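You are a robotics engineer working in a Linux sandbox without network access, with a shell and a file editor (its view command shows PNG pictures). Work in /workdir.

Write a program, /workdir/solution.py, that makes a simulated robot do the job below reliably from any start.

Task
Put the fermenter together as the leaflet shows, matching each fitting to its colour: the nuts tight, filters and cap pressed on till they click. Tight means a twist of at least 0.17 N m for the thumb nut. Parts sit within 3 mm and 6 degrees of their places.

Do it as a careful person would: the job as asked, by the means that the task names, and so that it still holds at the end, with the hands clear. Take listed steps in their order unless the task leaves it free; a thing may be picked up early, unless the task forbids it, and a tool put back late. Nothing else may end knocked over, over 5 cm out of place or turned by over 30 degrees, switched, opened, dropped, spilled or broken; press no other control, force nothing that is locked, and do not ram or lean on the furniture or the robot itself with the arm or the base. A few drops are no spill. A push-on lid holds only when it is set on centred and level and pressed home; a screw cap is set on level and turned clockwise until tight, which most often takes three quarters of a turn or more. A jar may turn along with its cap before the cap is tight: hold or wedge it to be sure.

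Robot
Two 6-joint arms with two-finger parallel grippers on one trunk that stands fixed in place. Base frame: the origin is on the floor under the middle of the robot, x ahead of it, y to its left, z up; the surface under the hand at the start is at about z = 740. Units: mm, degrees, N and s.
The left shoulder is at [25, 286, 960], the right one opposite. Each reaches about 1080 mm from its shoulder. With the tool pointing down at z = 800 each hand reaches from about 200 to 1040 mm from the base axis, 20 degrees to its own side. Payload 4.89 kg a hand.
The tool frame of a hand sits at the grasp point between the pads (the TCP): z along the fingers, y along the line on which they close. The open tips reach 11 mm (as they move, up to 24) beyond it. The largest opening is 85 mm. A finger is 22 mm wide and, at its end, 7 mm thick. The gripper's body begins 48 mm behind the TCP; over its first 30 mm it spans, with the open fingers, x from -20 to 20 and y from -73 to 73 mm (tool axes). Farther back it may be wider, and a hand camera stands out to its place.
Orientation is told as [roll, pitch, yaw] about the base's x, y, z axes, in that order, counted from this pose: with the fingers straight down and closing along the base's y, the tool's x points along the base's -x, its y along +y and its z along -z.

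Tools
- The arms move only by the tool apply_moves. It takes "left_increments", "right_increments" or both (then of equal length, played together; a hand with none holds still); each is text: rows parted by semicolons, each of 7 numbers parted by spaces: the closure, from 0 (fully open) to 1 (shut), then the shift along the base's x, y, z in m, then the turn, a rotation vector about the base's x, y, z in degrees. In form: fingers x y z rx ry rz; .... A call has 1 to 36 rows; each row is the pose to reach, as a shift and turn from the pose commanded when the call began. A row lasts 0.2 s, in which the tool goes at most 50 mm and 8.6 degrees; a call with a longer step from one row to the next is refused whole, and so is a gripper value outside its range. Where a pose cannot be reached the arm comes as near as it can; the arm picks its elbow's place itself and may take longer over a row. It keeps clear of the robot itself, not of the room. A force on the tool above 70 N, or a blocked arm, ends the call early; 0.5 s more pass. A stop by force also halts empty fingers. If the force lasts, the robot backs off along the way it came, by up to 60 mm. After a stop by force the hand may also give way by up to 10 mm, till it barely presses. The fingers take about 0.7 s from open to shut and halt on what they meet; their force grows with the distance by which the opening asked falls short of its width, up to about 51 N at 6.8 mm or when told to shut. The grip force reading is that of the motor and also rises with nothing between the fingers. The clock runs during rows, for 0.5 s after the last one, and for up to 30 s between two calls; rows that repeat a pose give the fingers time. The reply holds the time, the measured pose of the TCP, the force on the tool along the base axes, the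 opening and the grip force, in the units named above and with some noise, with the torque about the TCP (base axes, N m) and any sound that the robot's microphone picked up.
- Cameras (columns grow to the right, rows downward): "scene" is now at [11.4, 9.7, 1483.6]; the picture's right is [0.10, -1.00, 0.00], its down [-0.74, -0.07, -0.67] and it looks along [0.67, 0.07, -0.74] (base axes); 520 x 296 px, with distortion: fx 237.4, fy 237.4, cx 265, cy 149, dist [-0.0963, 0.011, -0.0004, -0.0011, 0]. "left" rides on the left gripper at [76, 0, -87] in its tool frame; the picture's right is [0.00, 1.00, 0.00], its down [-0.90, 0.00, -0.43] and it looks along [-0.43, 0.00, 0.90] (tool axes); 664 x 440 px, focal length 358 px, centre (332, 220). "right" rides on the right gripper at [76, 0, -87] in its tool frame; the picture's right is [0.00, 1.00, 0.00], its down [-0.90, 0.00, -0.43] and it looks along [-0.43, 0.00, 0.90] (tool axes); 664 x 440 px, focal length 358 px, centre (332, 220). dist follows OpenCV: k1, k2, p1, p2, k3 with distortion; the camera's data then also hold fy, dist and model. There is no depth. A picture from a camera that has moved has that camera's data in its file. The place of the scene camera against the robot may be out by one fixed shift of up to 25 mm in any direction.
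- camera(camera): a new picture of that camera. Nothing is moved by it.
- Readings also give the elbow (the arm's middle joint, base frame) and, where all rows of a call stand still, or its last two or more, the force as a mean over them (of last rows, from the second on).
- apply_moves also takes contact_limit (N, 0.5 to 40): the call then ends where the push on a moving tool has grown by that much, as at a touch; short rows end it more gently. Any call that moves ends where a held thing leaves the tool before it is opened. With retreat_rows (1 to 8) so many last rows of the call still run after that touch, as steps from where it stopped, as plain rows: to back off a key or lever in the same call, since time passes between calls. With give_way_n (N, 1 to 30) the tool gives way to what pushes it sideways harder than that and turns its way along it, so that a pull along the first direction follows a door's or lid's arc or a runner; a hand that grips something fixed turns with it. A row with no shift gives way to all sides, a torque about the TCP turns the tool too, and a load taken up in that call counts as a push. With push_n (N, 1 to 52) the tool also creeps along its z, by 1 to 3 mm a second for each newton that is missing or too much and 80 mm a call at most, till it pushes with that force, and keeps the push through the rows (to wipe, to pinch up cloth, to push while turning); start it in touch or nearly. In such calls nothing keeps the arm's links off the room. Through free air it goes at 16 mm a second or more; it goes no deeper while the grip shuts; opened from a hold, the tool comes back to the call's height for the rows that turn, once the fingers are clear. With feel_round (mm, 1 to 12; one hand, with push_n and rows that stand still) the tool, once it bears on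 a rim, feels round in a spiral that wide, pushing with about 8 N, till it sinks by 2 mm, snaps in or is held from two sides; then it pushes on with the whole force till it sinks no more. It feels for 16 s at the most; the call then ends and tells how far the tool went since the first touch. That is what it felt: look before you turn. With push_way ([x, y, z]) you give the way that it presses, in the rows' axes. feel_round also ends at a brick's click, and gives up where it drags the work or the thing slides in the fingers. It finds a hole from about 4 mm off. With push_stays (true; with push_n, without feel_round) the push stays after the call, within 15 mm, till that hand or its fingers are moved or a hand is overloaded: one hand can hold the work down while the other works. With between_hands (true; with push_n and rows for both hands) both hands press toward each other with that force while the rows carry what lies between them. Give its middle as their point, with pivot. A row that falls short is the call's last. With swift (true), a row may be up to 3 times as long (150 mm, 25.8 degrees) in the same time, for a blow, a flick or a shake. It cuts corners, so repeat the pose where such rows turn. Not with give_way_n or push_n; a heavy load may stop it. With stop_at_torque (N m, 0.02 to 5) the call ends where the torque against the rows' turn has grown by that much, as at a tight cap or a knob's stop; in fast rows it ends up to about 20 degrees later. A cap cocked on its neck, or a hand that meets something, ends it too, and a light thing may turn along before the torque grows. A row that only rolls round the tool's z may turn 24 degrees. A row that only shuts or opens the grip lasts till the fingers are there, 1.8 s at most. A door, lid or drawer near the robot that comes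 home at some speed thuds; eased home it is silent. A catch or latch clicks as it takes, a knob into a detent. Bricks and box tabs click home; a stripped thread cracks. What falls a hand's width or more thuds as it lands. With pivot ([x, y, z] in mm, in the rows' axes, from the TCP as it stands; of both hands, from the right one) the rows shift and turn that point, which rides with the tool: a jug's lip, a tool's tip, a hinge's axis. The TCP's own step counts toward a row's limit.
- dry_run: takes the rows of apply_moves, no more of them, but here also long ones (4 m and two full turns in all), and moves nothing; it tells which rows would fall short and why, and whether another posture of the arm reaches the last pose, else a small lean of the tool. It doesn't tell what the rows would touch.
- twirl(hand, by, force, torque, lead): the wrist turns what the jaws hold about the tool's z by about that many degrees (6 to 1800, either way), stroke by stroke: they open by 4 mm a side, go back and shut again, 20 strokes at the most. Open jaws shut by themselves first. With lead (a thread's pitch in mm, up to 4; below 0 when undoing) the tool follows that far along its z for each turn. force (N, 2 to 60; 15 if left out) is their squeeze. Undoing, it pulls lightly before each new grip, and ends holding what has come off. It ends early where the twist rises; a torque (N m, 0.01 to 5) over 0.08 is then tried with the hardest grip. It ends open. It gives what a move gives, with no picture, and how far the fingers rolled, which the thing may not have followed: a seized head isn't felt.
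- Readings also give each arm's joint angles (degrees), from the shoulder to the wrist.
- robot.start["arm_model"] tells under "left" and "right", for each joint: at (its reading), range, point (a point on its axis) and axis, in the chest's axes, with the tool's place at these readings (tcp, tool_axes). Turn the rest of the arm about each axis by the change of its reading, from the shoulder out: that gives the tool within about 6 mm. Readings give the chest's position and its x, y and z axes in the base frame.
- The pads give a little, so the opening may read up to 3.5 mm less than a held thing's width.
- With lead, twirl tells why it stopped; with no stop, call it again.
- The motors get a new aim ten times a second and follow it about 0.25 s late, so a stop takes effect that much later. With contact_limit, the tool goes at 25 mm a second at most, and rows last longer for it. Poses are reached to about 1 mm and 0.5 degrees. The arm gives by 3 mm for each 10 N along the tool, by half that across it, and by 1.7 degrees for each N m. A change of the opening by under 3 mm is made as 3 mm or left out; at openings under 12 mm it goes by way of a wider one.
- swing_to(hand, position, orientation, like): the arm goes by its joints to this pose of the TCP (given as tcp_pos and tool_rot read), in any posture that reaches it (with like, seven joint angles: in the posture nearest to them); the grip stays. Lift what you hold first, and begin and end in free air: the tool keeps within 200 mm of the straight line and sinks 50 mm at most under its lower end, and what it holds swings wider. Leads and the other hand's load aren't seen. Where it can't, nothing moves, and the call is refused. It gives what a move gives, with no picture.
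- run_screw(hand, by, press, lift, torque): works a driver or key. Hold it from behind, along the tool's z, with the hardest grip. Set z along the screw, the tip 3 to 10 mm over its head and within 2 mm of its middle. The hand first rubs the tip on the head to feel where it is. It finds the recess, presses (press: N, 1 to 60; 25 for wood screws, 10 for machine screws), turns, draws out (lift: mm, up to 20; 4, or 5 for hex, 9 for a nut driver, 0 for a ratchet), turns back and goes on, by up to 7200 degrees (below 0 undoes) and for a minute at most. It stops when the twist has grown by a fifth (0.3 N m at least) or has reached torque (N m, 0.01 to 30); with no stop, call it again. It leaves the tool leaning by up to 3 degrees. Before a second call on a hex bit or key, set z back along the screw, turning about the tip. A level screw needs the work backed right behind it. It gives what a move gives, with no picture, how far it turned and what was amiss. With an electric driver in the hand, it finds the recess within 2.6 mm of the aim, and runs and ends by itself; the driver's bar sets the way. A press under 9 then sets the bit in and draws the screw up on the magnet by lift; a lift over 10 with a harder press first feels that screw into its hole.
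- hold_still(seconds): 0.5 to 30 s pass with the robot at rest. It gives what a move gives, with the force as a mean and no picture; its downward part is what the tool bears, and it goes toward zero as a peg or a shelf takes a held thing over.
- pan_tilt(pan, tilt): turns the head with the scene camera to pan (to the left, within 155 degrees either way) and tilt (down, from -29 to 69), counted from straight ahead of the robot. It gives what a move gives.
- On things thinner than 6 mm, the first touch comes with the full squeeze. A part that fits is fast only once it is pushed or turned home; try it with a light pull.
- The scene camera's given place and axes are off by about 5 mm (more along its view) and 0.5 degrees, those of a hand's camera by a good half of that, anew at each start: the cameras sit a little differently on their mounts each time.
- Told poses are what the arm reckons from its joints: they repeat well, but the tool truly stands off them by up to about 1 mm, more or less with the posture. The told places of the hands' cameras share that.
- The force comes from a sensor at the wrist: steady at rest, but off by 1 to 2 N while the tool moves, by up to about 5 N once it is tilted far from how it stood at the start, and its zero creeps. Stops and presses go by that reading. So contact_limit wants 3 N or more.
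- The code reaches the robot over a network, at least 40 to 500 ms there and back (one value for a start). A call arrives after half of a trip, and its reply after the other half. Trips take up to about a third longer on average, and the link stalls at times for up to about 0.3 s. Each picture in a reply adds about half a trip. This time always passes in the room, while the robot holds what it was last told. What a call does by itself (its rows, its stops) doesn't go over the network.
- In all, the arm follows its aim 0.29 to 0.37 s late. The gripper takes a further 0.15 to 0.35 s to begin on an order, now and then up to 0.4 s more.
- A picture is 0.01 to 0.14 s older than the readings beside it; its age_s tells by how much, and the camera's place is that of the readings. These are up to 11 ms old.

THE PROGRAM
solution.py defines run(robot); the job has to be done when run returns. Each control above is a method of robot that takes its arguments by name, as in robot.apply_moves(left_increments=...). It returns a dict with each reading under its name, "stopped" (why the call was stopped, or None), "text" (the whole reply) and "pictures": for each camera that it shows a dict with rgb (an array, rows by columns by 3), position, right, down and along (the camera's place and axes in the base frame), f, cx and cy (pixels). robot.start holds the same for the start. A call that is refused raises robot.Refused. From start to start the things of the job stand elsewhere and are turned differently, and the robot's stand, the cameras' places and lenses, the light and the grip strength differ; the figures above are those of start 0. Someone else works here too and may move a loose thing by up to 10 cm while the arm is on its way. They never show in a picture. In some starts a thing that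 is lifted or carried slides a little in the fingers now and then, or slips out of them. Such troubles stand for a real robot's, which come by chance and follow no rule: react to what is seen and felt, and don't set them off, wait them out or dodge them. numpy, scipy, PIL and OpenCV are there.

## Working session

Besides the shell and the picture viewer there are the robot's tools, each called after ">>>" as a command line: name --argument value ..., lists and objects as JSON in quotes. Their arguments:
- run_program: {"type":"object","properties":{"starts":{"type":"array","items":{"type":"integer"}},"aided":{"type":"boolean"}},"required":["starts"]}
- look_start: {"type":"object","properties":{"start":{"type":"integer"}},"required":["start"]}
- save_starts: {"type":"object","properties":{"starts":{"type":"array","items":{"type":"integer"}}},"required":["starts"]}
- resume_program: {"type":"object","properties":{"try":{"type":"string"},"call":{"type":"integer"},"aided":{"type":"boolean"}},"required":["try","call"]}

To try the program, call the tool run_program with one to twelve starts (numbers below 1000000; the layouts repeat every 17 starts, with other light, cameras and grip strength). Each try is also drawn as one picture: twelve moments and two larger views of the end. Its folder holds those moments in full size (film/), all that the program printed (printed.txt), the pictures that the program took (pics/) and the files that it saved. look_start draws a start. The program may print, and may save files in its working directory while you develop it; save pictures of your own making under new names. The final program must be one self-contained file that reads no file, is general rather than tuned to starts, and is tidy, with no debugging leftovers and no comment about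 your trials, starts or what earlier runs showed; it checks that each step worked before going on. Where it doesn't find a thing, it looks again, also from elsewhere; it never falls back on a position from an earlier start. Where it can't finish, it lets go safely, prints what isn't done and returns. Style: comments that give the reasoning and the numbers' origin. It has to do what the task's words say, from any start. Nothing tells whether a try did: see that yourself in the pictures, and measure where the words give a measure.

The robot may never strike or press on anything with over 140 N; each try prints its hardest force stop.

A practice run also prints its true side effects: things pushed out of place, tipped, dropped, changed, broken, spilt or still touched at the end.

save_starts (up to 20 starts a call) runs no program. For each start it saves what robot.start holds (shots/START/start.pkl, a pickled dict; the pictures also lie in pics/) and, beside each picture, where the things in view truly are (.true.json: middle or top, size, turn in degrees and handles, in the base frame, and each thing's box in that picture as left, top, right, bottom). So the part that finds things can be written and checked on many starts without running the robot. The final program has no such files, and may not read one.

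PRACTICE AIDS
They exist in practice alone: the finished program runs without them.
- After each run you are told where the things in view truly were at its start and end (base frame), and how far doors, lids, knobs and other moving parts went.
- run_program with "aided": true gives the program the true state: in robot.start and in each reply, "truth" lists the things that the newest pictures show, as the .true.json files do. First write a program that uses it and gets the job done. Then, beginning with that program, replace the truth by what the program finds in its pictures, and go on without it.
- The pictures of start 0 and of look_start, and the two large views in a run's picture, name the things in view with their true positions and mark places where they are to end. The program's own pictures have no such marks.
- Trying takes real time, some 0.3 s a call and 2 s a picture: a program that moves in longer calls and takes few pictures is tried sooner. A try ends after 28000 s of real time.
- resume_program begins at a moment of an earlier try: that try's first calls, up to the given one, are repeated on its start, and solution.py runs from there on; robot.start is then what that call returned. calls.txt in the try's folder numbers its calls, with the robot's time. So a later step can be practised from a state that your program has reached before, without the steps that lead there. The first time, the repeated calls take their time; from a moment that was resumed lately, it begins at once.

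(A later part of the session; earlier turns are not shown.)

```bash
cd /workdir && cat src/30_arm.py
```

```text
# -------------------------------------------------------------------------------------- arms

WIDEST = 85.0           # the fingers' largest opening


@lru_cache(maxsize=None)
def hand_balls(gap):
    """The hand as balls (x, y, z, radius) in tool axes; on the fingers they are mere points."""
    tip, pad, across = tip_reach(gap), gap / 2, np.linspace(-1, 1, 5)       # no rod fits between the points
    balls = [(x * half, pad + y, tip - up, 0) for x in across for y in (0, 3.5, 7)
             for half, up in ((6, 0), (9.5, 1.6), (11, 5), (11, 12), (11, 20), (11, 28), (11, 37))]
    for share in np.linspace(0, 1, 9):                                      # the finger's back flares out
        balls += [(x * (7 + 6.5 * share), pad + 11 + 20 * share, tip - 7 - 40 * share, 0) for x in across]
    knuckle = np.array([pad + 25.5, tip - 51])
    elbow = np.array([55 + gap / 12, -62 - gap / 4])
    for share in np.linspace(0, 1, 5):                                      # outer and inner link
        balls += [(x, *(knuckle + share * (elbow - knuckle)), 6.5) for x in (-7, 7)]
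        balls += [(x, pad + 7.5 + share * (6 - pad), tip - 44.5 - share * 45, 6.5) for x in (-13, 13)]
    balls += [(x, -y, z, radius) for x, y, z, radius in balls]
    balls += [(0, y, -60, 14) for y in (-12, 0, 12)]                        # palm
    balls += [(0, 0, z, 44) for z in (-115, -150, -190)]                    # body
    balls += [(-42, y, z, 18) for y in (-9, 9) for z in (-88, -108)]        # box on its back
    balls += [(77, 0, -92, 23), (52, 0, -105, 14)]                          # camera and its stalk
    return np.array(balls)


class Arm:
    """One arm with its hand and camera."""

    def __init__(self, robot, side, work):
        self.robot, self.side = robot, side
        model = robot.start["arm_model"][side]
        points, axes = np.array(model["point"]), np.array(model["axis"])
        self.shoulder = points[0] + robot.start["chest position"]
        self.upper, self.fore = (np.linalg.norm(np.cross(points[end] - points[start], axes[1]))
                                 for start, end in ((1, 3), (3, 4)))
        self.offset = (points[6] - points[0]) @ axes[1]         # of the wrist from the arm's plane
        self.link = abs((points[6] - points[5]) @ axes[5])
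        self.length = abs((model["tcp"] - points[5]) @ axes[6])
        self._read(robot.start)
        self.aim = self.pose            # the commanded pose, from which rows are counted
        self.asked_gap = WIDEST
        self.told_mount = self.mount = None     # the camera in tool axes, as told and as it truly sits
        self.load = self.hold = None            # the part in the hand, and its pose in tool axes
        self.clicked = False                    # whether a click was heard while this arm worked
        self.troubles = []                      # poses in which the step went wrong: others are tried next
        # An idle hand waits high up, swung outwards from the work.
        self.home, self.other_home = (
            pose_at(shoulder + polar(340, heading(work - shoulder) + 60 * np.sign(shoulder[1]), 160), FINGERS_DOWN)
            for shoulder in (self.shoulder, self.shoulder * (1, -1, 1)))

    def _read(self, reply):
        roll, pitch, yaw = reply[self.side + "_tool_rot"]
        self.pose = pose_at(reply[self.side + "_tcp_pos"], turn(yaw, pitch, roll) @ FINGERS_DOWN)
        self.force = np.array(reply.get(self.side + "_mean force", reply[self.side + "_contact_force"]))
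        self.torque = np.array(reply[self.side + "_ft_torque"])
        self.gap = reply[self.side + "_finger_gap"]

    # -- what the arm can reach

    def _wrist(self, pose):
        """Bearing of the arm's plane, and the wrist's three joints from the hand inwards."""
        outer = pose[:3, 3] - self.length * pose[:3, 2]
        out = outer - self.shoulder
        bearing = heading(out) - np.degrees(np.arcsin(np.clip(self.offset / np.hypot(*out[:2]), -1, 1)))
        across = polar(1, bearing + 90)
        middle = outer - self.link * unit(np.cross(pose[:3, 2], across))
        return bearing, np.array([outer, middle, middle - self.offset * across])

    def off_trunk(self, place):
        """The level way out to a place from the line between the shoulders."""
        span = abs(self.shoulder[1])
        return place[:2] - (self.shoulder[0], np.clip(place[1], -span, span))

    def slack(self, pose):
        """How much farther the arm could stretch; negative where the pose is not to be had."""
        _, (outer, middle, inner) = self._wrist(pose)
        stretch = np.linalg.norm(inner - self.shoulder)
        spin = angle(unit(middle - outer), pose[:3, 0])         # the last joint turns 170 at most
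        if spin > 163 or stretch < 220 or min(np.hypot(*self.off_trunk(joint)) for joint in (outer, middle)) < 130:
            return -100.0                                       # folded up, or at the trunk
        if any(np.hypot(*joint[:2] - self.other_home[:2, 3]) < 260
               or np.linalg.norm(joint - self.shoulder * (1, -1, 1)) < 310 for joint in (outer, middle, inner)):
            return -100.0                                       # at the other arm's hand or shoulder
        return self.upper + self.fore - 8 - stretch             # the model is good to 6 mm

    def troubles_near(self, pose):
        return sum(np.hypot(*(pose - other)[:2, 3]) < 70 and np.linalg.norm(turn_between(pose, other)) < 25
                   for other in self.troubles)

    def bearing(self, place):
        """The yaw at which a hand that points down at this place has its last joint centred."""
        return self._wrist(pose_at(place, FINGERS_DOWN))[0]

    def balls(self, pose, gap):
        """Hand, wrist and forearm as balls in the base frame."""
        hand = hand_balls(round(gap))
        joints = self._wrist(pose)[1]
        # The elbow is always bent upwards, so the line to the shoulder is the forearm's worst case.
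        forearm = joints[2] + np.outer((70, 140, 210), unit(self.shoulder + 80 * UP - joints[2]))
        links = np.vstack([joints, (joints[1] + joints[2]) / 2, forearm])
        return np.vstack([np.c_[apply(pose, hand[:, :3]), hand[:, 3]], np.c_[links, np.full(len(links), 62)]])

    def between(self, start, goal, shares):
        """Poses on the way: turning the way round that the wrist allows, and drawn in to stay in reach."""
        angles = []
        for pose in (start, goal):
            roll, pitch, yaw = Rotation.from_matrix(pose[:3, :3] @ FINGERS_DOWN).as_euler("xyz", degrees=True)
            bearing = self._wrist(pose)[0]
            angles.append(np.array([bearing + wrap(yaw - bearing), pitch, roll]))
        least = min(0, self.slack(start), self.slack(goal))
        poses = []
        for share in shares:
            pose = pose_at(start[:3, 3] + share * (goal[:3, 3] - start[:3, 3]),
                           turn(*angles[0] + share * (angles[1] - angles[0])) @ FINGERS_DOWN)
            poses.append(self.within_reach(pose, least) if share < 1 else goal)
        return poses

    def within_reach(self, pose, least=0.0):
        for _ in range(3):
            bearing, joints = self._wrist(pose)
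            excess = np.linalg.norm(joints[2] - self.shoulder) - (self.upper + self.fore - 8 - least)
            pose = shifted(pose, polar(-1.1 * max(excess, 0), bearing))
        return pose

    # -- moving

    def play(self, path, **options):
        """Go along a path, a row for each entry: a pose, or a new opening.  Tells why it stopped, if it did."""
        path = list(path)
        while path:
            poses, rows, vector = [self.aim], [], np.zeros(3)
            # Beyond 120 degrees, rotation vectors keep even steps only about one fixed axis.
            while path and len(rows) < 36 and (np.linalg.norm(vector) < 120 or np.hypot(*vector[:2]) < 3):
                pose = path.pop(0)
                if np.isscalar(pose):
                    self.asked_gap, pose = pose, poses[-1]
                before, vector = vector, turn_between(self.aim, pose)
                if np.linalg.norm(vector - before) > 180:
                    vector -= 360 * unit(vector)
                poses.append(pose)
                rows.append([1 - self.asked_gap / WIDEST, *(pose - self.aim)[:3, 3] / 1000, *vector])
            stop = self._send(poses, "; ".join(" ".join(f"{value:.5f}" for value in row) for row in rows), options)
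            if stop:
                return stop
        return None

    def _send(self, poses, rows, options):
        try:
            reply = self.robot.apply_moves(**{self.side + "_increments": rows}, **options)
        except self.robot.Refused as refusal:
            raise Setback(f"a move was refused ({refusal})") from refusal
        self._read(reply)
        self.clicked |= any(sound in str(reply.get("heard")) for sound in ("snap", "click"))
        stop = reply["stopped"] or ("out of reach" if "short by" in reply["text"] else None)
        if stop and "row's line" in stop:
            line = [blend(start, end, k / 20) for start, end in zip(poses, poses[1:]) for k in range(21)]
            self.aim = min(line, key=lambda pose: np.hypot(distance(pose, self.pose),
                                                           np.linalg.norm(turn_between(pose, self.pose))))
        else:
            self.aim = self.pose if stop or "push_n" in options else poses[-1]
        if self.load:
            self.load.pose = self.pose @ self.hold
            if self.gap < 1.5 or "left the tool" in str(stop):
                name, self.load = self.load.name, None
                raise Setback(f"the {name} slipped out of the fingers")
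        return stop

    def rows(self, start, goal, pace=45.0):
        """Rows that set off and arrive gently, within the limits of 50 mm and 8.6 degrees a row."""
        shares = np.linspace(0, 1, 41)
        fine = [start] + self.between(start, goal, shares[1:])
        effort = np.cumsum([0] + [max(distance(a, b) / pace, np.linalg.norm(turn_between(a, b)) / 7, 1e-6)
                                  for a, b in zip(fine, fine[1:])])
        speeds = [1.0] if effort[-1] < 0.3 else [0.4] + [1.0] * int(np.ceil(effort[-1] - 0.8)) + [0.4]
        marks = np.cumsum(speeds)[:-1] / sum(speeds) * effort[-1]
        return self.between(start, goal, np.interp(marks, effort, shares)) + [goal]

    def move(self, *stations, pace=45.0):
        """Move through free air and come to rest; an opening among the poses is taken on there."""
        path, goal = [], self.aim
        for station in stations:
            if not np.isscalar(station):
                path, goal = path + self.rows(goal, station, pace), station
            elif station != self.asked_gap:
                path.append(station)
        stop = self.play(path + [goal] * 2)
        # After a stop or a push the commanded pose is only known roughly; each arrival tells it better.
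        if not stop and distance(self.pose, goal) > 2:
            self.aim = self.pose
            stop = self.play(self.rows(self.aim, goal, pace) + [goal] * 2)
        if stop or distance(self.pose, goal) > 6:
            raise Setback(f"the {self.side} hand did not arrive ({stop or 'it stands off its aim'})")
        self.aim = blend(self.aim, self.pose, 0.3)

    def feel(self, goal, limit, pace=5.0):
        """Go straight towards a pose until the push has grown by limit; tells whether it met something."""
        count = 1 + int(distance(self.aim, goal) / pace + np.linalg.norm(turn_between(self.aim, goal)) / 7)
        path = [blend(self.aim, goal, (k + 1) / count) for k in range(count)]
        return self.play(path, contact_limit=limit) is not None

    def grip(self, gap):
        self.play([gap, self.aim])

    def withdraw(self, by):
        self.move(shifted(self.aim, UP * by), pace=15)

    # -- looking

    def _picture(self):
        return self.robot.camera(camera=self.side)["pictures"][self.side]

    def calibrate(self):
        """The camera sits a few mm off its told place; the open pads in its picture tell how."""
        pads = pads_shape(85.4, tip_reach(85.4))                # 85.4 at the end stop
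        for ahead in (0, 60, 120):                              # other places give other backgrounds
            self.move(WIDEST, shifted(self.home, (ahead, 0, 0)))
            picture = self._picture()
            told = told_camera(picture)
            shots = [Shot(picture, told)]
            tool, _ = fit(pads, self.pose, shots, (3, 3, 4, 0, 0, 0), about=told)
            tool, score = fit(pads, tool, shots, (2, 2, 2, 0.3, 0.3, 0.3), about=told)
            if score > 0.6:
                self.told_mount, self.mount = inverse(self.pose) @ told, inverse(tool) @ told
                log("calibrated", self.side, score, self.mount[:3, 3] - self.told_mount[:3, 3])  # dev
                return
        raise Setback(f"the {self.side} fingers don't stand out in their camera's picture")

    def shoot(self):
        picture = self._picture()
        tool = told_camera(picture) @ inverse(self.told_mount)
        return Shot(picture, tool @ self.mount, tool, self.gap)

    def viewpoint(self, target, axes, range_, off_centre=(0, 0)):
        """The pose with these tool axes from which the camera has the target in view."""
        camera = pose_at(axes=axes) @ self.mount
        sight = camera[:3, :3] @ unit(np.array([*off_centre, 1.0]))
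        return pose_at(target - range_ * sight - camera[:3, 3], axes)


def tool_axes(yaw, lean=0.0):
    """Fingers leaning out towards the bearing yaw; the camera is on the opposite side."""
    return turn(yaw, -lean) @ FINGERS_DOWN
```

```bash
cd /workdir && cat src/40_bench.py src/45_steps.py src/50_work.py
```

```text
# ------------------------------------------------------------------------ the bench, as known

class Thing:
    """Something on the table, as it was last seen."""

    def __init__(self, name, pose):
        self.name, self.kind, self.pose = name, KINDS[name], pose
        self.mounted = False

    @property
    def middle(self):
        return apply(self.pose, self.kind.looks(self.pose).middle)

    @property
    def standing(self):
        return abs(self.pose[2, 2]) > 0.9

    @property
    def racked(self):
        return self.kind.shape.foot < 0 and self.standing and not self.mounted

    def prisms(self):
        """Its bulk as columns: x, y, cos and sin of the yaw, half length and width, radius, bore, top."""
        shape, axis = self.kind.shape, self.pose[:3, 2]
        rows = []
        for x, y, z0, r0, z1, r1, bore in shape.cones + shape.bulk:
            centre, half, radius = apply(self.pose, (x, y, (z0 + z1) / 2)), (z1 - z0) / 2, max(r0, r1)
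            level, steep = np.hypot(*axis[:2]), abs(axis[2])
            top = centre[2] + half * steep + radius * level
            if self.standing:
                rows.append((*centre[:2], 1, 0, 0, 0, radius, bore, top))
            else:
                rows.append((*centre[:2], *axis[:2] / level, half * level + radius * steep, radius, 0, 0, top))
        for x, y, length, width, top in shape.blocks:
            centre = apply(self.pose, (x, y, top))
            rows.append((*centre[:2], *unit(self.pose[:2, 0]), length, width, 0, 0, centre[2]))
        return rows


class Room:
    """The free space over the table.  Obstacles reach down to it, so straight up is always free."""

    def __init__(self, things, table):
        self.table = table
        self.prisms = np.array([row for thing in things for row in thing.prisms()]).reshape(-1, 9)

    def around(self, balls):
        """The least distance from these balls to anything; distances over 40 aren't told apart."""
        reach = self.prisms[:, 4:7].sum(1, keepdims=True) + 40
        near = ((self.prisms[:, :2] > (balls[:, :2] - balls[:, 3:]).min(0) - reach)
                & (self.prisms[:, :2] < (balls[:, :2] + balls[:, 3:]).max(0) + reach)).all(1)
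        x, y, cos, sin, length, width, radius, bore, top = self.prisms[near].T[:, :, None]
        dx, dy = balls[:, 0] - x, balls[:, 1] - y
        along, across = np.abs(dx * cos + dy * sin) - length, np.abs(dy * cos - dx * sin) - width
        core = np.hypot(np.maximum(along, 0), np.maximum(across, 0)) + np.minimum(np.maximum(along, across), 0)
        beside, above = np.maximum(core - radius, np.where(bore > 0, bore - core, -1e3)), balls[:, 2] - top
        apart = np.where((beside > 0) & (above > 0), np.hypot(beside, above), np.maximum(beside, above))
        return float(min((apart - balls[:, 3]).min(initial=40), (balls[:, 2] - balls[:, 3]).min() - self.table))


# ------------------------------------------------------------------------------ grasp planning

@dataclass
class Grasp:
    pose: np.ndarray        # of the tool, in the part's axes
    width: float
    point: np.ndarray       # where the pads press on the part, in tool axes
    opening: float          # of the fingers as they come
    cost: float


@dataclass
class Plan:
    cost: float
    thing: Thing
    arm: Arm
    grasp: Grasp
    goal: np.ndarray        # the part's pose at the end, turned as suits the arm
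    entry: float            # how far it has to come straight down there


YAWS = np.arange(0, 360, 10)
YAW_POSES = [pose_at(axes=turn(yaw)) for yaw in YAWS]
APPROACH = 32.0         # the last stretch down to a part is felt out
TILTS = sorted({sign * tilt for sign in (1, -1) for tilt in (0, 10, 20, 30, 45, 60, 75, 90, 120, 135, 150)}, key=abs)


def grasps(kind):
    """The pads close across the part's axis, and the hand may tilt about their line."""
    for (off_axis, top, width, length), tilt in itertools.product(kind.grips, TILTS):
        # Where room is short, the fingers open less and take less of it, at last only with one corner.
        corner = -5.7 * np.sign(tilt * (90 - abs(tilt)))
        for across, depth, below_top, play, cost in ((0, 0.5 * length, 0.5 * length, 11, 0),
                                                     (0, 0.35 * length, 0.35 * length, 7, 1),
                                                     (corner, 5.3, 2.5, 7, 4)):
            axes, point = tool_axes(0, tilt), np.array([across, 0, tip_reach(width) - depth])
            height = top - below_top if abs(tilt) <= 90 else top - length + below_top / 2 - 2
            # Tilted back, the hand hides what a long part does below the pads from its own camera.
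            cost += 2 * (tilt < 0 and top - kind.shape.foot > 70)
            for side in (1, -1) if off_axis else (1,):
                yield Grasp(pose_at((0, side * off_axis, height) - axes @ point, axes), width, point, width + play, cost)


def rough_grasps(kind):
    """Good enough to lay a short part elsewhere that lies on its side: askew, or by its two ends."""
    shape = kind.shape
    for grasp, skew in itertools.product(grasps(kind), (-20, 20)):
        if 60 <= round(angle(grasp.pose[:3, 2], -UP)) <= 120:
            twist = pose_at(grasp.point, turn(skew)) @ pose_at(-grasp.point)
            yield replace(grasp, pose=grasp.pose @ twist, width=grasp.width + 1.5, opening=grasp.opening + 4,
                          cost=grasp.cost + 3)
    length = shape.top - shape.foot
    for roll in (80, 90, 100, -80, -90, -100):
        axes, point = turn(roll=roll), UP * (tip_reach(length) - 5.3)
        yield Grasp(pose_at(shape.middle - axes @ point, axes), length, point, length + 7, 3)


def presses(kind):
    """The shut fingertips just over a part's top; tilted, they bear with their round corner."""
    for tilt in TILTS:
        axes, corner = tool_axes(0, tilt), np.array([5.7 * np.sign(tilt), 0, tip_reach(0) - 5.3])
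        yield Grasp(pose_at(UP * (kind.shape.top + 5.3 + 1.5) - axes @ corner, axes), 0, corner, 0, 0)


def stance_costs(arm, grasp, pose, rooms, lift):
    """What it costs, for each of the yaws, to have the hand on a part in this pose; inf if it can't."""
    costs = np.full(len(YAWS), np.inf)
    for k, yaw in enumerate(YAW_POSES):
        tool = pose @ yaw @ grasp.pose
        if tool[2, 2] > -0.49 or abs(tool[2, 1]) > 0.27:        # leans over 60, or sideways over 15
            continue
        if min(arm.slack(tool), arm.slack(shifted(tool, UP * lift))) < 0:
            continue
        balls = arm.balls(tool, grasp.opening)
        own, others = (room.around(balls) for room in rooms)
        # The fingers must also be clear when shut, or they would pinch a neighbour with the part.
        if min(own, others) > 0.7 and rooms[1].around(arm.balls(tool, max(0, grasp.width - 2))) > 0.7:
            costs[k] = (angle(tool[:3, 2], -UP) / 25 + 6 / (others + 1)
                        + 8 * abs(tool[2, 1])
                        + 1.5 * max(0, -tool[2, 0])             # a low camera sees little
                        + 3 * arm.troubles_near(tool)
                        + max(0, 25 - arm.slack(shifted(tool, UP * (lift + 40)))) / 40
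                        + (wrap(heading(-tool[:3, 0]) - arm.bearing(tool[:3, 3])) / 180) ** 2)
    return costs


def stances(arms, choices, thing, others, table):
    """Each arm with each of these grasps on a mounted part, and their costs in each of the yaws."""
    rooms = Room([thing], table), Room(others, -np.inf)
    for arm, grasp in itertools.product(arms, choices):
        costs = grasp.cost + stance_costs(arm, grasp, pose_at(thing.pose[:3, 3]), rooms, APPROACH)
        if np.isfinite(costs).any():
            yield arm, grasp, costs


def best_plan(arms, thing, goal, entry, others, table, keyed=True):
    """The arm and grasp that take a thing to this goal most easily, or None.

    Unless it is keyed, it may end in any turn.
    """
    crowd = Room(others, -np.inf)
    here, there = ((Room([Thing(thing.name, pose)], table), crowd) for pose in (thing.pose, goal))
    period = thing.kind.repeat if keyed and thing.kind.repeat else YAWS[1]
    mismatch = np.where((YAWS[:, None] - YAWS) % period, np.inf, 0)
    best = None
    rough = not (keyed or thing.standing) and abs(goal[2, 2]) < 0.1 and thing.kind.shape.top - thing.kind.shape.foot < 50
    for grasp, arm in itertools.product([*grasps(thing.kind), *(rough_grasps(thing.kind) if rough else ())], arms):
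        leans = sum(angle((pose @ grasp.pose)[:3, 2], -UP) for pose in (thing.pose, goal) if pose[2, 2] > 0.9)
        if best and best.cost < grasp.cost + leans / 25:
            continue
        pick = stance_costs(arm, grasp, thing.pose, here, draw_out(thing))
        if np.isfinite(pick).any():
            costs = grasp.cost + mismatch + pick[:, None] + stance_costs(arm, grasp, goal, there, entry + 8)
            first, last = np.unravel_index(np.argmin(costs), costs.shape)
            if costs[first, last] < (best.cost if best else np.inf):
                best = Plan(costs[first, last], thing, arm, replace(grasp, pose=YAW_POSES[first] @ grasp.pose),
                            goal @ YAW_POSES[last - first], entry)
    return best


def draw_out(thing):
    """How far it has to be lifted straight up: a stem must leave its hole."""
    return max(APPROACH, 12 - thing.standing * thing.kind.shape.foot)


def rack_under(fittings):
    """The rack, from the row of fittings that hang in it."""
    places = np.array([thing.pose[:3, 3] for thing in fittings])
    along = np.linalg.svd(places - places.mean(0))[2][0]
    return Thing("rack", pose_at(places.mean(0) - UP * RACK_TOP, turn(heading(along))))


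# -------------------------------------------------------------------------- the leaflet's steps

@dataclass(eq=False)
class Step:
    part: str
    base: str               # the part by which its seat is found
    seat: tuple             # where its origin comes to rest, in the base's axes
    entry: float            # how far above the seat it first can touch
    finish: str = "rest"    # or "screw", or "click"
    yaw: float = 0.0


PLATE_TOP = 6.0
THREAD = 5.3            # a loose nut rests on the start of the thread, this far over the plate


def into_port(part, colour):
    return Step(part, "head plate", (*PORTS[colour], PORT_HEIGHT), -KINDS[part].shape.foot)


NUTS = [Step("nut", "head plate", (*rod, PLATE_TOP + THREAD), 10, "screw") for rod in RODS]
STEPS = [
    Step("vessel", "stand", (0, 0, 18), ROD_TOP - 18),
    Step("cage", "vessel", (0, 0, 5.5), 95, yaw=30),
    Step("stirrer", "cage", (0, 0, 22), 27),
    Step("gasket", "vessel", (0, 0, 93), 7),
    Step("head plate", "stand", (0, 0, 122.3), 30),
    *NUTS,
    into_port("temperature probe", "yellow"),
    into_port("oxygen probe", "blue"),
    into_port("acidity probe", "red"),
    into_port("sampling pipe", "orange"),
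    into_port("exhaust cooler", "purple"),
    into_port("air pipe", "green"),
    Step("cap", "sampling pipe", (0, 0, 30), 10, "click"),
    Step("exhaust filter", "exhaust cooler", (0, 0, 52), 10, "click"),
    Step("air filter", "air pipe", (0, 0, 30), 10, "click"),
    Step("motor", "head plate", (0, 0, 11.7), 95),
]


# ---------------------------------------------------------------------- moving about, looking

SURE, LIKELY, FAINT, ABSENT = 0.62, 0.48, 0.38, 0.22        # scores of a match between a model and a picture

# Beyond the stand and to its left: eight views of 800 x 440 mm show each place at least twice.
LOOKOUTS = [(-220, 140), (-220, 420), (90, 420), (90, 140), (-220, -140), (90, -140), (90, -420), (-220, -420)]
SIDES = [(0, -10), (140, -20), (-70, -20)]  # yaw and lean of the hand for a look from another side


def right_way_round(kind, pose, shots):
    """A part may look much the same end for end, so both ways are tried."""
    flipped = pose @ pose_at(UP * 2 * kind.waist, turn(roll=180))
    scores = [fit(kind.ends, way, shots, (1.5, 1.5, 0, 0, 0, 0))[1] for way in (pose, flipped)]
    log("    ends", np.round(scores, 2) * 100)  # dev
    return flipped if scores[1] > scores[0] + 0.05 else pose


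class Bench:
    """Keeps track of where things are, and moves the arms about among them."""

    def __init__(self, robot):
        self.table = 740.0              # as the task tells it, until it is measured
        head = told_camera(robot.start["pictures"]["scene"])    # the trunk may not face the work, the head does
        self.gaze = head[:3, 3] + head[:3, 2] * (self.table - head[2, 3]) / head[2, 2]
        self.arms = [Arm(robot, side, self.gaze) for side in ("left", "right")]
        self.things = []                # those whose place is known, but for what a hand holds
        self.lookouts = []              # the middles of views that cover the table
        self.outline = None             # within it there surely is table

    def named(self, name):
        return [thing for thing in self.things if thing.name == name]

    def others(self, thing):
        return [other for other in self.things if other is not thing]

    def covers(self, thing):
        """What may stand between a thing and the camera."""
        return [(other.kind.shape, other.pose) for other in self.others(thing) + [arm.load for arm in self.arms]
                if other and np.hypot(*(other.middle - thing.middle)[:2]) < 200]

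    def inside(self, place):
        """How far a place lies within the outline of the things as they first stood."""
        return -np.inf if self.outline is None else cv2.pointPolygonTest(self.outline, np.float32(place[:2]), True)

    def arm_for(self, place):
        return self.arms[int(place[1] < 100)]

    def travel(self, arm, goal, gap=None):
        """Go up, across and down, over everything on the way; the other arm makes room first."""
        if not arm.load and arm.gap > arm.asked_gap + 2:        # a setback has left it gripping something
            arm.grip(min(WIDEST, arm.gap + 10))
        for other in self.arms:
            if other is not arm and goal is not arm.home and distance(other.aim, other.home) > 5:
                self.travel(other, other.home)
        start, gap = arm.aim, arm.asked_gap if gap is None else gap
        span = np.hypot(*(goal - start)[:2, 3]) + 2 * np.linalg.norm(turn_between(start, goal))
        # A loose part, 100 high at most, may have been moved into a long way unseen.
        room = Room(self.things, self.table + 90 * (span > 200))

        def clearance(pose, opening=gap):
            load = apply(pose @ arm.hold, arm.load.kind.shape.hull) if arm.load else np.zeros((0, 3))
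            return room.around(np.vstack([arm.balls(pose, opening), np.c_[load, np.zeros(len(load))]]))

        margin = 25 if span > 60 else min(25, clearance(start, arm.gap) - 1, clearance(goal) - 1)
        for height in np.arange(min(start[2, 3], goal[2, 3]), 1250, 15):
            up, over = (arm.within_reach(shifted(end, UP * max(0, height - end[2, 3]))) for end in (start, goal))
            if all(clearance(pose) >= margin for pose in arm.between(up, over, np.linspace(0, 1, 3 + int(span / 20)))):
                break
        arm.move(up, gap, over, goal)

    def hidden(self, thing, eye):
        return any(shape.hides(apply(inverse(pose), [thing.middle]), apply(inverse(pose), eye), roughly=True)[0]
                   for shape, pose in self.covers(thing))

    def look_at(self, arm, thing, axes=None, gap=None):
        """Take a picture of a thing from as near as shows all of it and leaves the hand room."""
        if gap is None:                 # so the fingers hide least
            gap = WIDEST if thing.kind.shape.radius < 30 else 0
        room, poses = Room(self.things, self.table), []
        choices = [tool_axes(arm.bearing(thing.middle) + yaw, lean) for yaw, lean in [(0, -5), (70, -20), *SIDES[1:]]]
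        for axes in choices if axes is None else [axes]:
            pose = arm.viewpoint(thing.middle, axes, 185 + 1.2 * thing.kind.shape.radius)
            while room.around(arm.balls(arm.within_reach(pose), gap)) < 25:
                pose = shifted(pose, 10 * UP - 10 * axes @ arm.mount[:3, 2])
            poses.append(arm.within_reach(pose))
        self.travel(arm, min(poses, key=lambda pose: self.hidden(thing, (pose @ arm.mount)[:3, 3])), gap)
        return arm.shoot()

    def refit(self, thing, shots, spread):
        """Measure a thing anew, if it shows within about spread of its place; returns the score."""
        shape, covers = thing.kind.looks(thing.pose), self.covers(thing)
        if thing.standing:
            about = pose_at(thing.middle)
            doubts = (spread, spread, 0.8, 0, 0, spread * (thing.kind.repeat > 0))
        else:
            about = pose_at(thing.middle, turn(heading(thing.pose[:3, 2])))
            doubts = (spread, spread, 0.8, 0, 1.5, 2 * spread)
        pose, score = fit(shape, thing.pose, shots, doubts, about, covers)
        log("  refit", thing.name, round(score, 2), pose[:3, 3] - thing.pose[:3, 3], turn_between(thing.pose, pose))  # dev
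        show(shots[-1], [(shape, pose, covers)], f"{thing.name} {score:4.2f}")  # dev
        if score > FAINT:
            thing.pose = pose if thing.standing else right_way_round(thing.kind, pose, shots)
        return score

    @property
    def anchor(self):
        """The part that tells best where the fermenter stands."""
        return next(thing for thing in self.named("head plate") + self.named("stand") if thing.mounted)

    def follow(self, shot, spread=1.5):
        """The stand is loose: measure it anew, and let all that is mounted go along."""
        anchor, before = self.anchor, self.anchor.pose
        score = self.refit(anchor, [shot], spread)
        for thing in self.others(anchor):
            if thing.mounted:
                thing.pose = anchor.pose @ inverse(before) @ thing.pose
        return score

    def find_fermenter(self):
        anchor = self.anchor
        if self.follow(self.look_at(self.arm_for(anchor.middle), anchor), 4) > FAINT:
            return
        for side in SIDES:
            _, shot = self.overview(anchor.middle, *side)
            for score, pose in detect(anchor.kind, np.eye(4), shot, anchor.pose[2, 3], 1.0):
                if score > FAINT:
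                    change = pose @ inverse(anchor.pose)
                    for thing in self.things:
                        thing.pose = change @ thing.pose if thing.mounted else thing.pose
                    return
        raise Setback("the fermenter is not to be seen")

    def overview(self, place, yaw=0.0, lean=-10.0):
        """A picture of the table around a place, from well above the leaflet's top (270)."""
        arm = self.arm_for(place)
        target = np.array([*place[:2], self.table])
        pose = arm.viewpoint(target, tool_axes(arm.bearing(target) + yaw, lean), 440)
        pose[2, 3] = self.table + 335
        out = arm.off_trunk(pose[:3, 3])
        pose[:2, 3] += unit(out) * max(0, 320 - np.hypot(*out))
        self.travel(arm, arm.within_reach(pose), WIDEST)
        return arm, arm.shoot()

    def confirm(self, thing, arm):
        """Take a near look at a sighting, to tell whether it is true and which way the part rests."""
        shot = self.look_at(arm, thing)
        matches = [(score, pose) for rest in thing.kind.rests.values()
                   for score, pose in detect(thing.kind, rest, shot, self.table, 1.0, 2)
                   if np.linalg.norm(Thing(thing.name, pose).middle - thing.middle) < 20]
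        log("  confirm", [(round(score, 2), round(angle(pose[:3, 2], UP))) for score, pose in matches])  # dev
        thing.pose = max(matches, key=lambda match: match[0], default=(0, thing.pose))[1]
        return self.refit(thing, [shot], 4) > LIKELY

    def spot(self, wanted, views, fallen=False):
        """Enter those of the wanted things that show in these views; returns the names left over."""
        left = []
        for name in sorted(set(wanted), key=lambda name: (-KINDS[name].shape.radius, name)):
            kind, count, sightings = KINDS[name], wanted.count(name), []
            rests = list(kind.rests.values())[:None if fallen else 1]
            for (arm, shot), rest in itertools.product(views, rests):
                for score, pose in detect(kind, rest, shot, self.table, 1.0, 4 if name == "nut" else 1 + fallen):
                    thing = Thing(name, pose)
                    # No hand goes far from the other things for a doubtful match: walls may be there.
                    near = self.inside(thing.middle) > -200 or score > SURE and rest is rests[0]
                    if score > FAINT and near and not self.hidden(thing, shot.camera[:3, 3]):
                        sightings.append((score, thing, arm))
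            for score, thing, arm in sorted(sightings, key=lambda sighting: -sighting[0]):
                # Large things come first, so that a port or a print isn't taken for a small part.
                if not count or Room(self.things, -np.inf).around(np.r_[thing.middle, 2][None]) < 0:
                    continue
                log("sighted", name, round(score, 2), thing.middle)  # dev
                if score > SURE and thing.standing and not fallen or self.confirm(thing, arm):
                    self.things.append(thing)
                    count -= 1
            left += [name] * count
        return left

    def search(self, wanted, near):
        """Look for things, first around a place, then everywhere and from other sides."""
        places = sorted(self.lookouts, key=lambda place: np.linalg.norm(place - near))
        for place, side in [(near, side) for side in SIDES] + [(place, side) for side in SIDES for place in places]:
            if wanted:
                try:
                    wanted = self.spot(wanted, [self.overview(place, *side)], fallen=True)
                except Setback as setback:
                    print(f"A view is left out: {setback}.")
        return wanted

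    def find_stand(self):
        """Its rough pose, from where the head looks or from beside that."""
        for side, across in itertools.product(SIDES, (0, -250, 250)):
            _, shot = self.overview(self.gaze + polar(across, heading(self.gaze) + 90), *side)
            for score, pose in detect(KINDS["stand"], np.eye(4), shot, self.table, 6):
                if score > LIKELY:
                    return pose
        raise Setback("the stand is nowhere to be seen")

    def survey(self):
        """Find the table's height and everything on it."""
        self.things = []
        for arm in self.arms:
            self.travel(arm, arm.home)
        for arm in self.arms:
            arm.calibrate()
        pose = self.find_stand()
        self.lookouts = [pose[:3, 3] + turn(heading(pose[:3, 3])) @ (ahead, across, 0) for ahead, across in LOOKOUTS]
        views = [self.overview(place) for place in self.lookouts]
        shots = [shot for _, shot in views]

        # Seen from several places, the stand tells the table's height, and which are its wide rods.
        fits = [fit(KINDS["stand"].shape, pose @ pose_at(axes=turn(yaw)), shots, (3, 3, 5, 0, 0, 2))
                for yaw in (0, 90, 180, 270)]
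        log("stand", [round(score, 2) for _, score in fits])  # dev
        stand = Thing("stand", max(fits, key=lambda match: match[1])[0])
        stand.mounted, self.things, self.table = True, [stand], stand.pose[2, 3]
        log("table", self.table, stand.pose[:3, 3] - pose[:3, 3])  # dev
        missing = self.spot(["leaflet", "holder"] + [step.part for step in STEPS], views)
        if len(self.things) > 2:
            self.outline = cv2.convexHull(np.float32([thing.pose[:2, 3] for thing in self.things]))
        log("missing", missing)  # dev
        self.search(self.spot(missing, views), stand.middle)
        for thing in self.things:
            if thing.standing:
                self.refit(thing, shots, 1.5)
        fittings = [thing for thing in self.things if thing.racked]
        if len(fittings) > 1:
            self.things.append(rack_under(fittings))

    def free_spots(self, thing):
        """Places on the table with room around them, the best for both arms first."""
        room, spots = Room(self.others(thing), -np.inf), []
        places = [place for place in itertools.product(range(420, 820, 20), range(-800, 800, 20))
                  if self.inside(place) > 35]
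        size = np.linalg.norm(thing.kind.shape.hull - thing.kind.shape.middle, axis=1).max()
        space = {place: room.around(np.array([[*place, self.table, size + 15]])) for place in places}
        for place in sorted(places, key=lambda place: np.hypot(place[0] - 600, place[1]) - 5 * space[place]):
            if space[place] > 0 and all(np.hypot(*np.subtract(place, spot)) > 80 for spot in spots):
                spots.append(place)
        return spots[:6]
```

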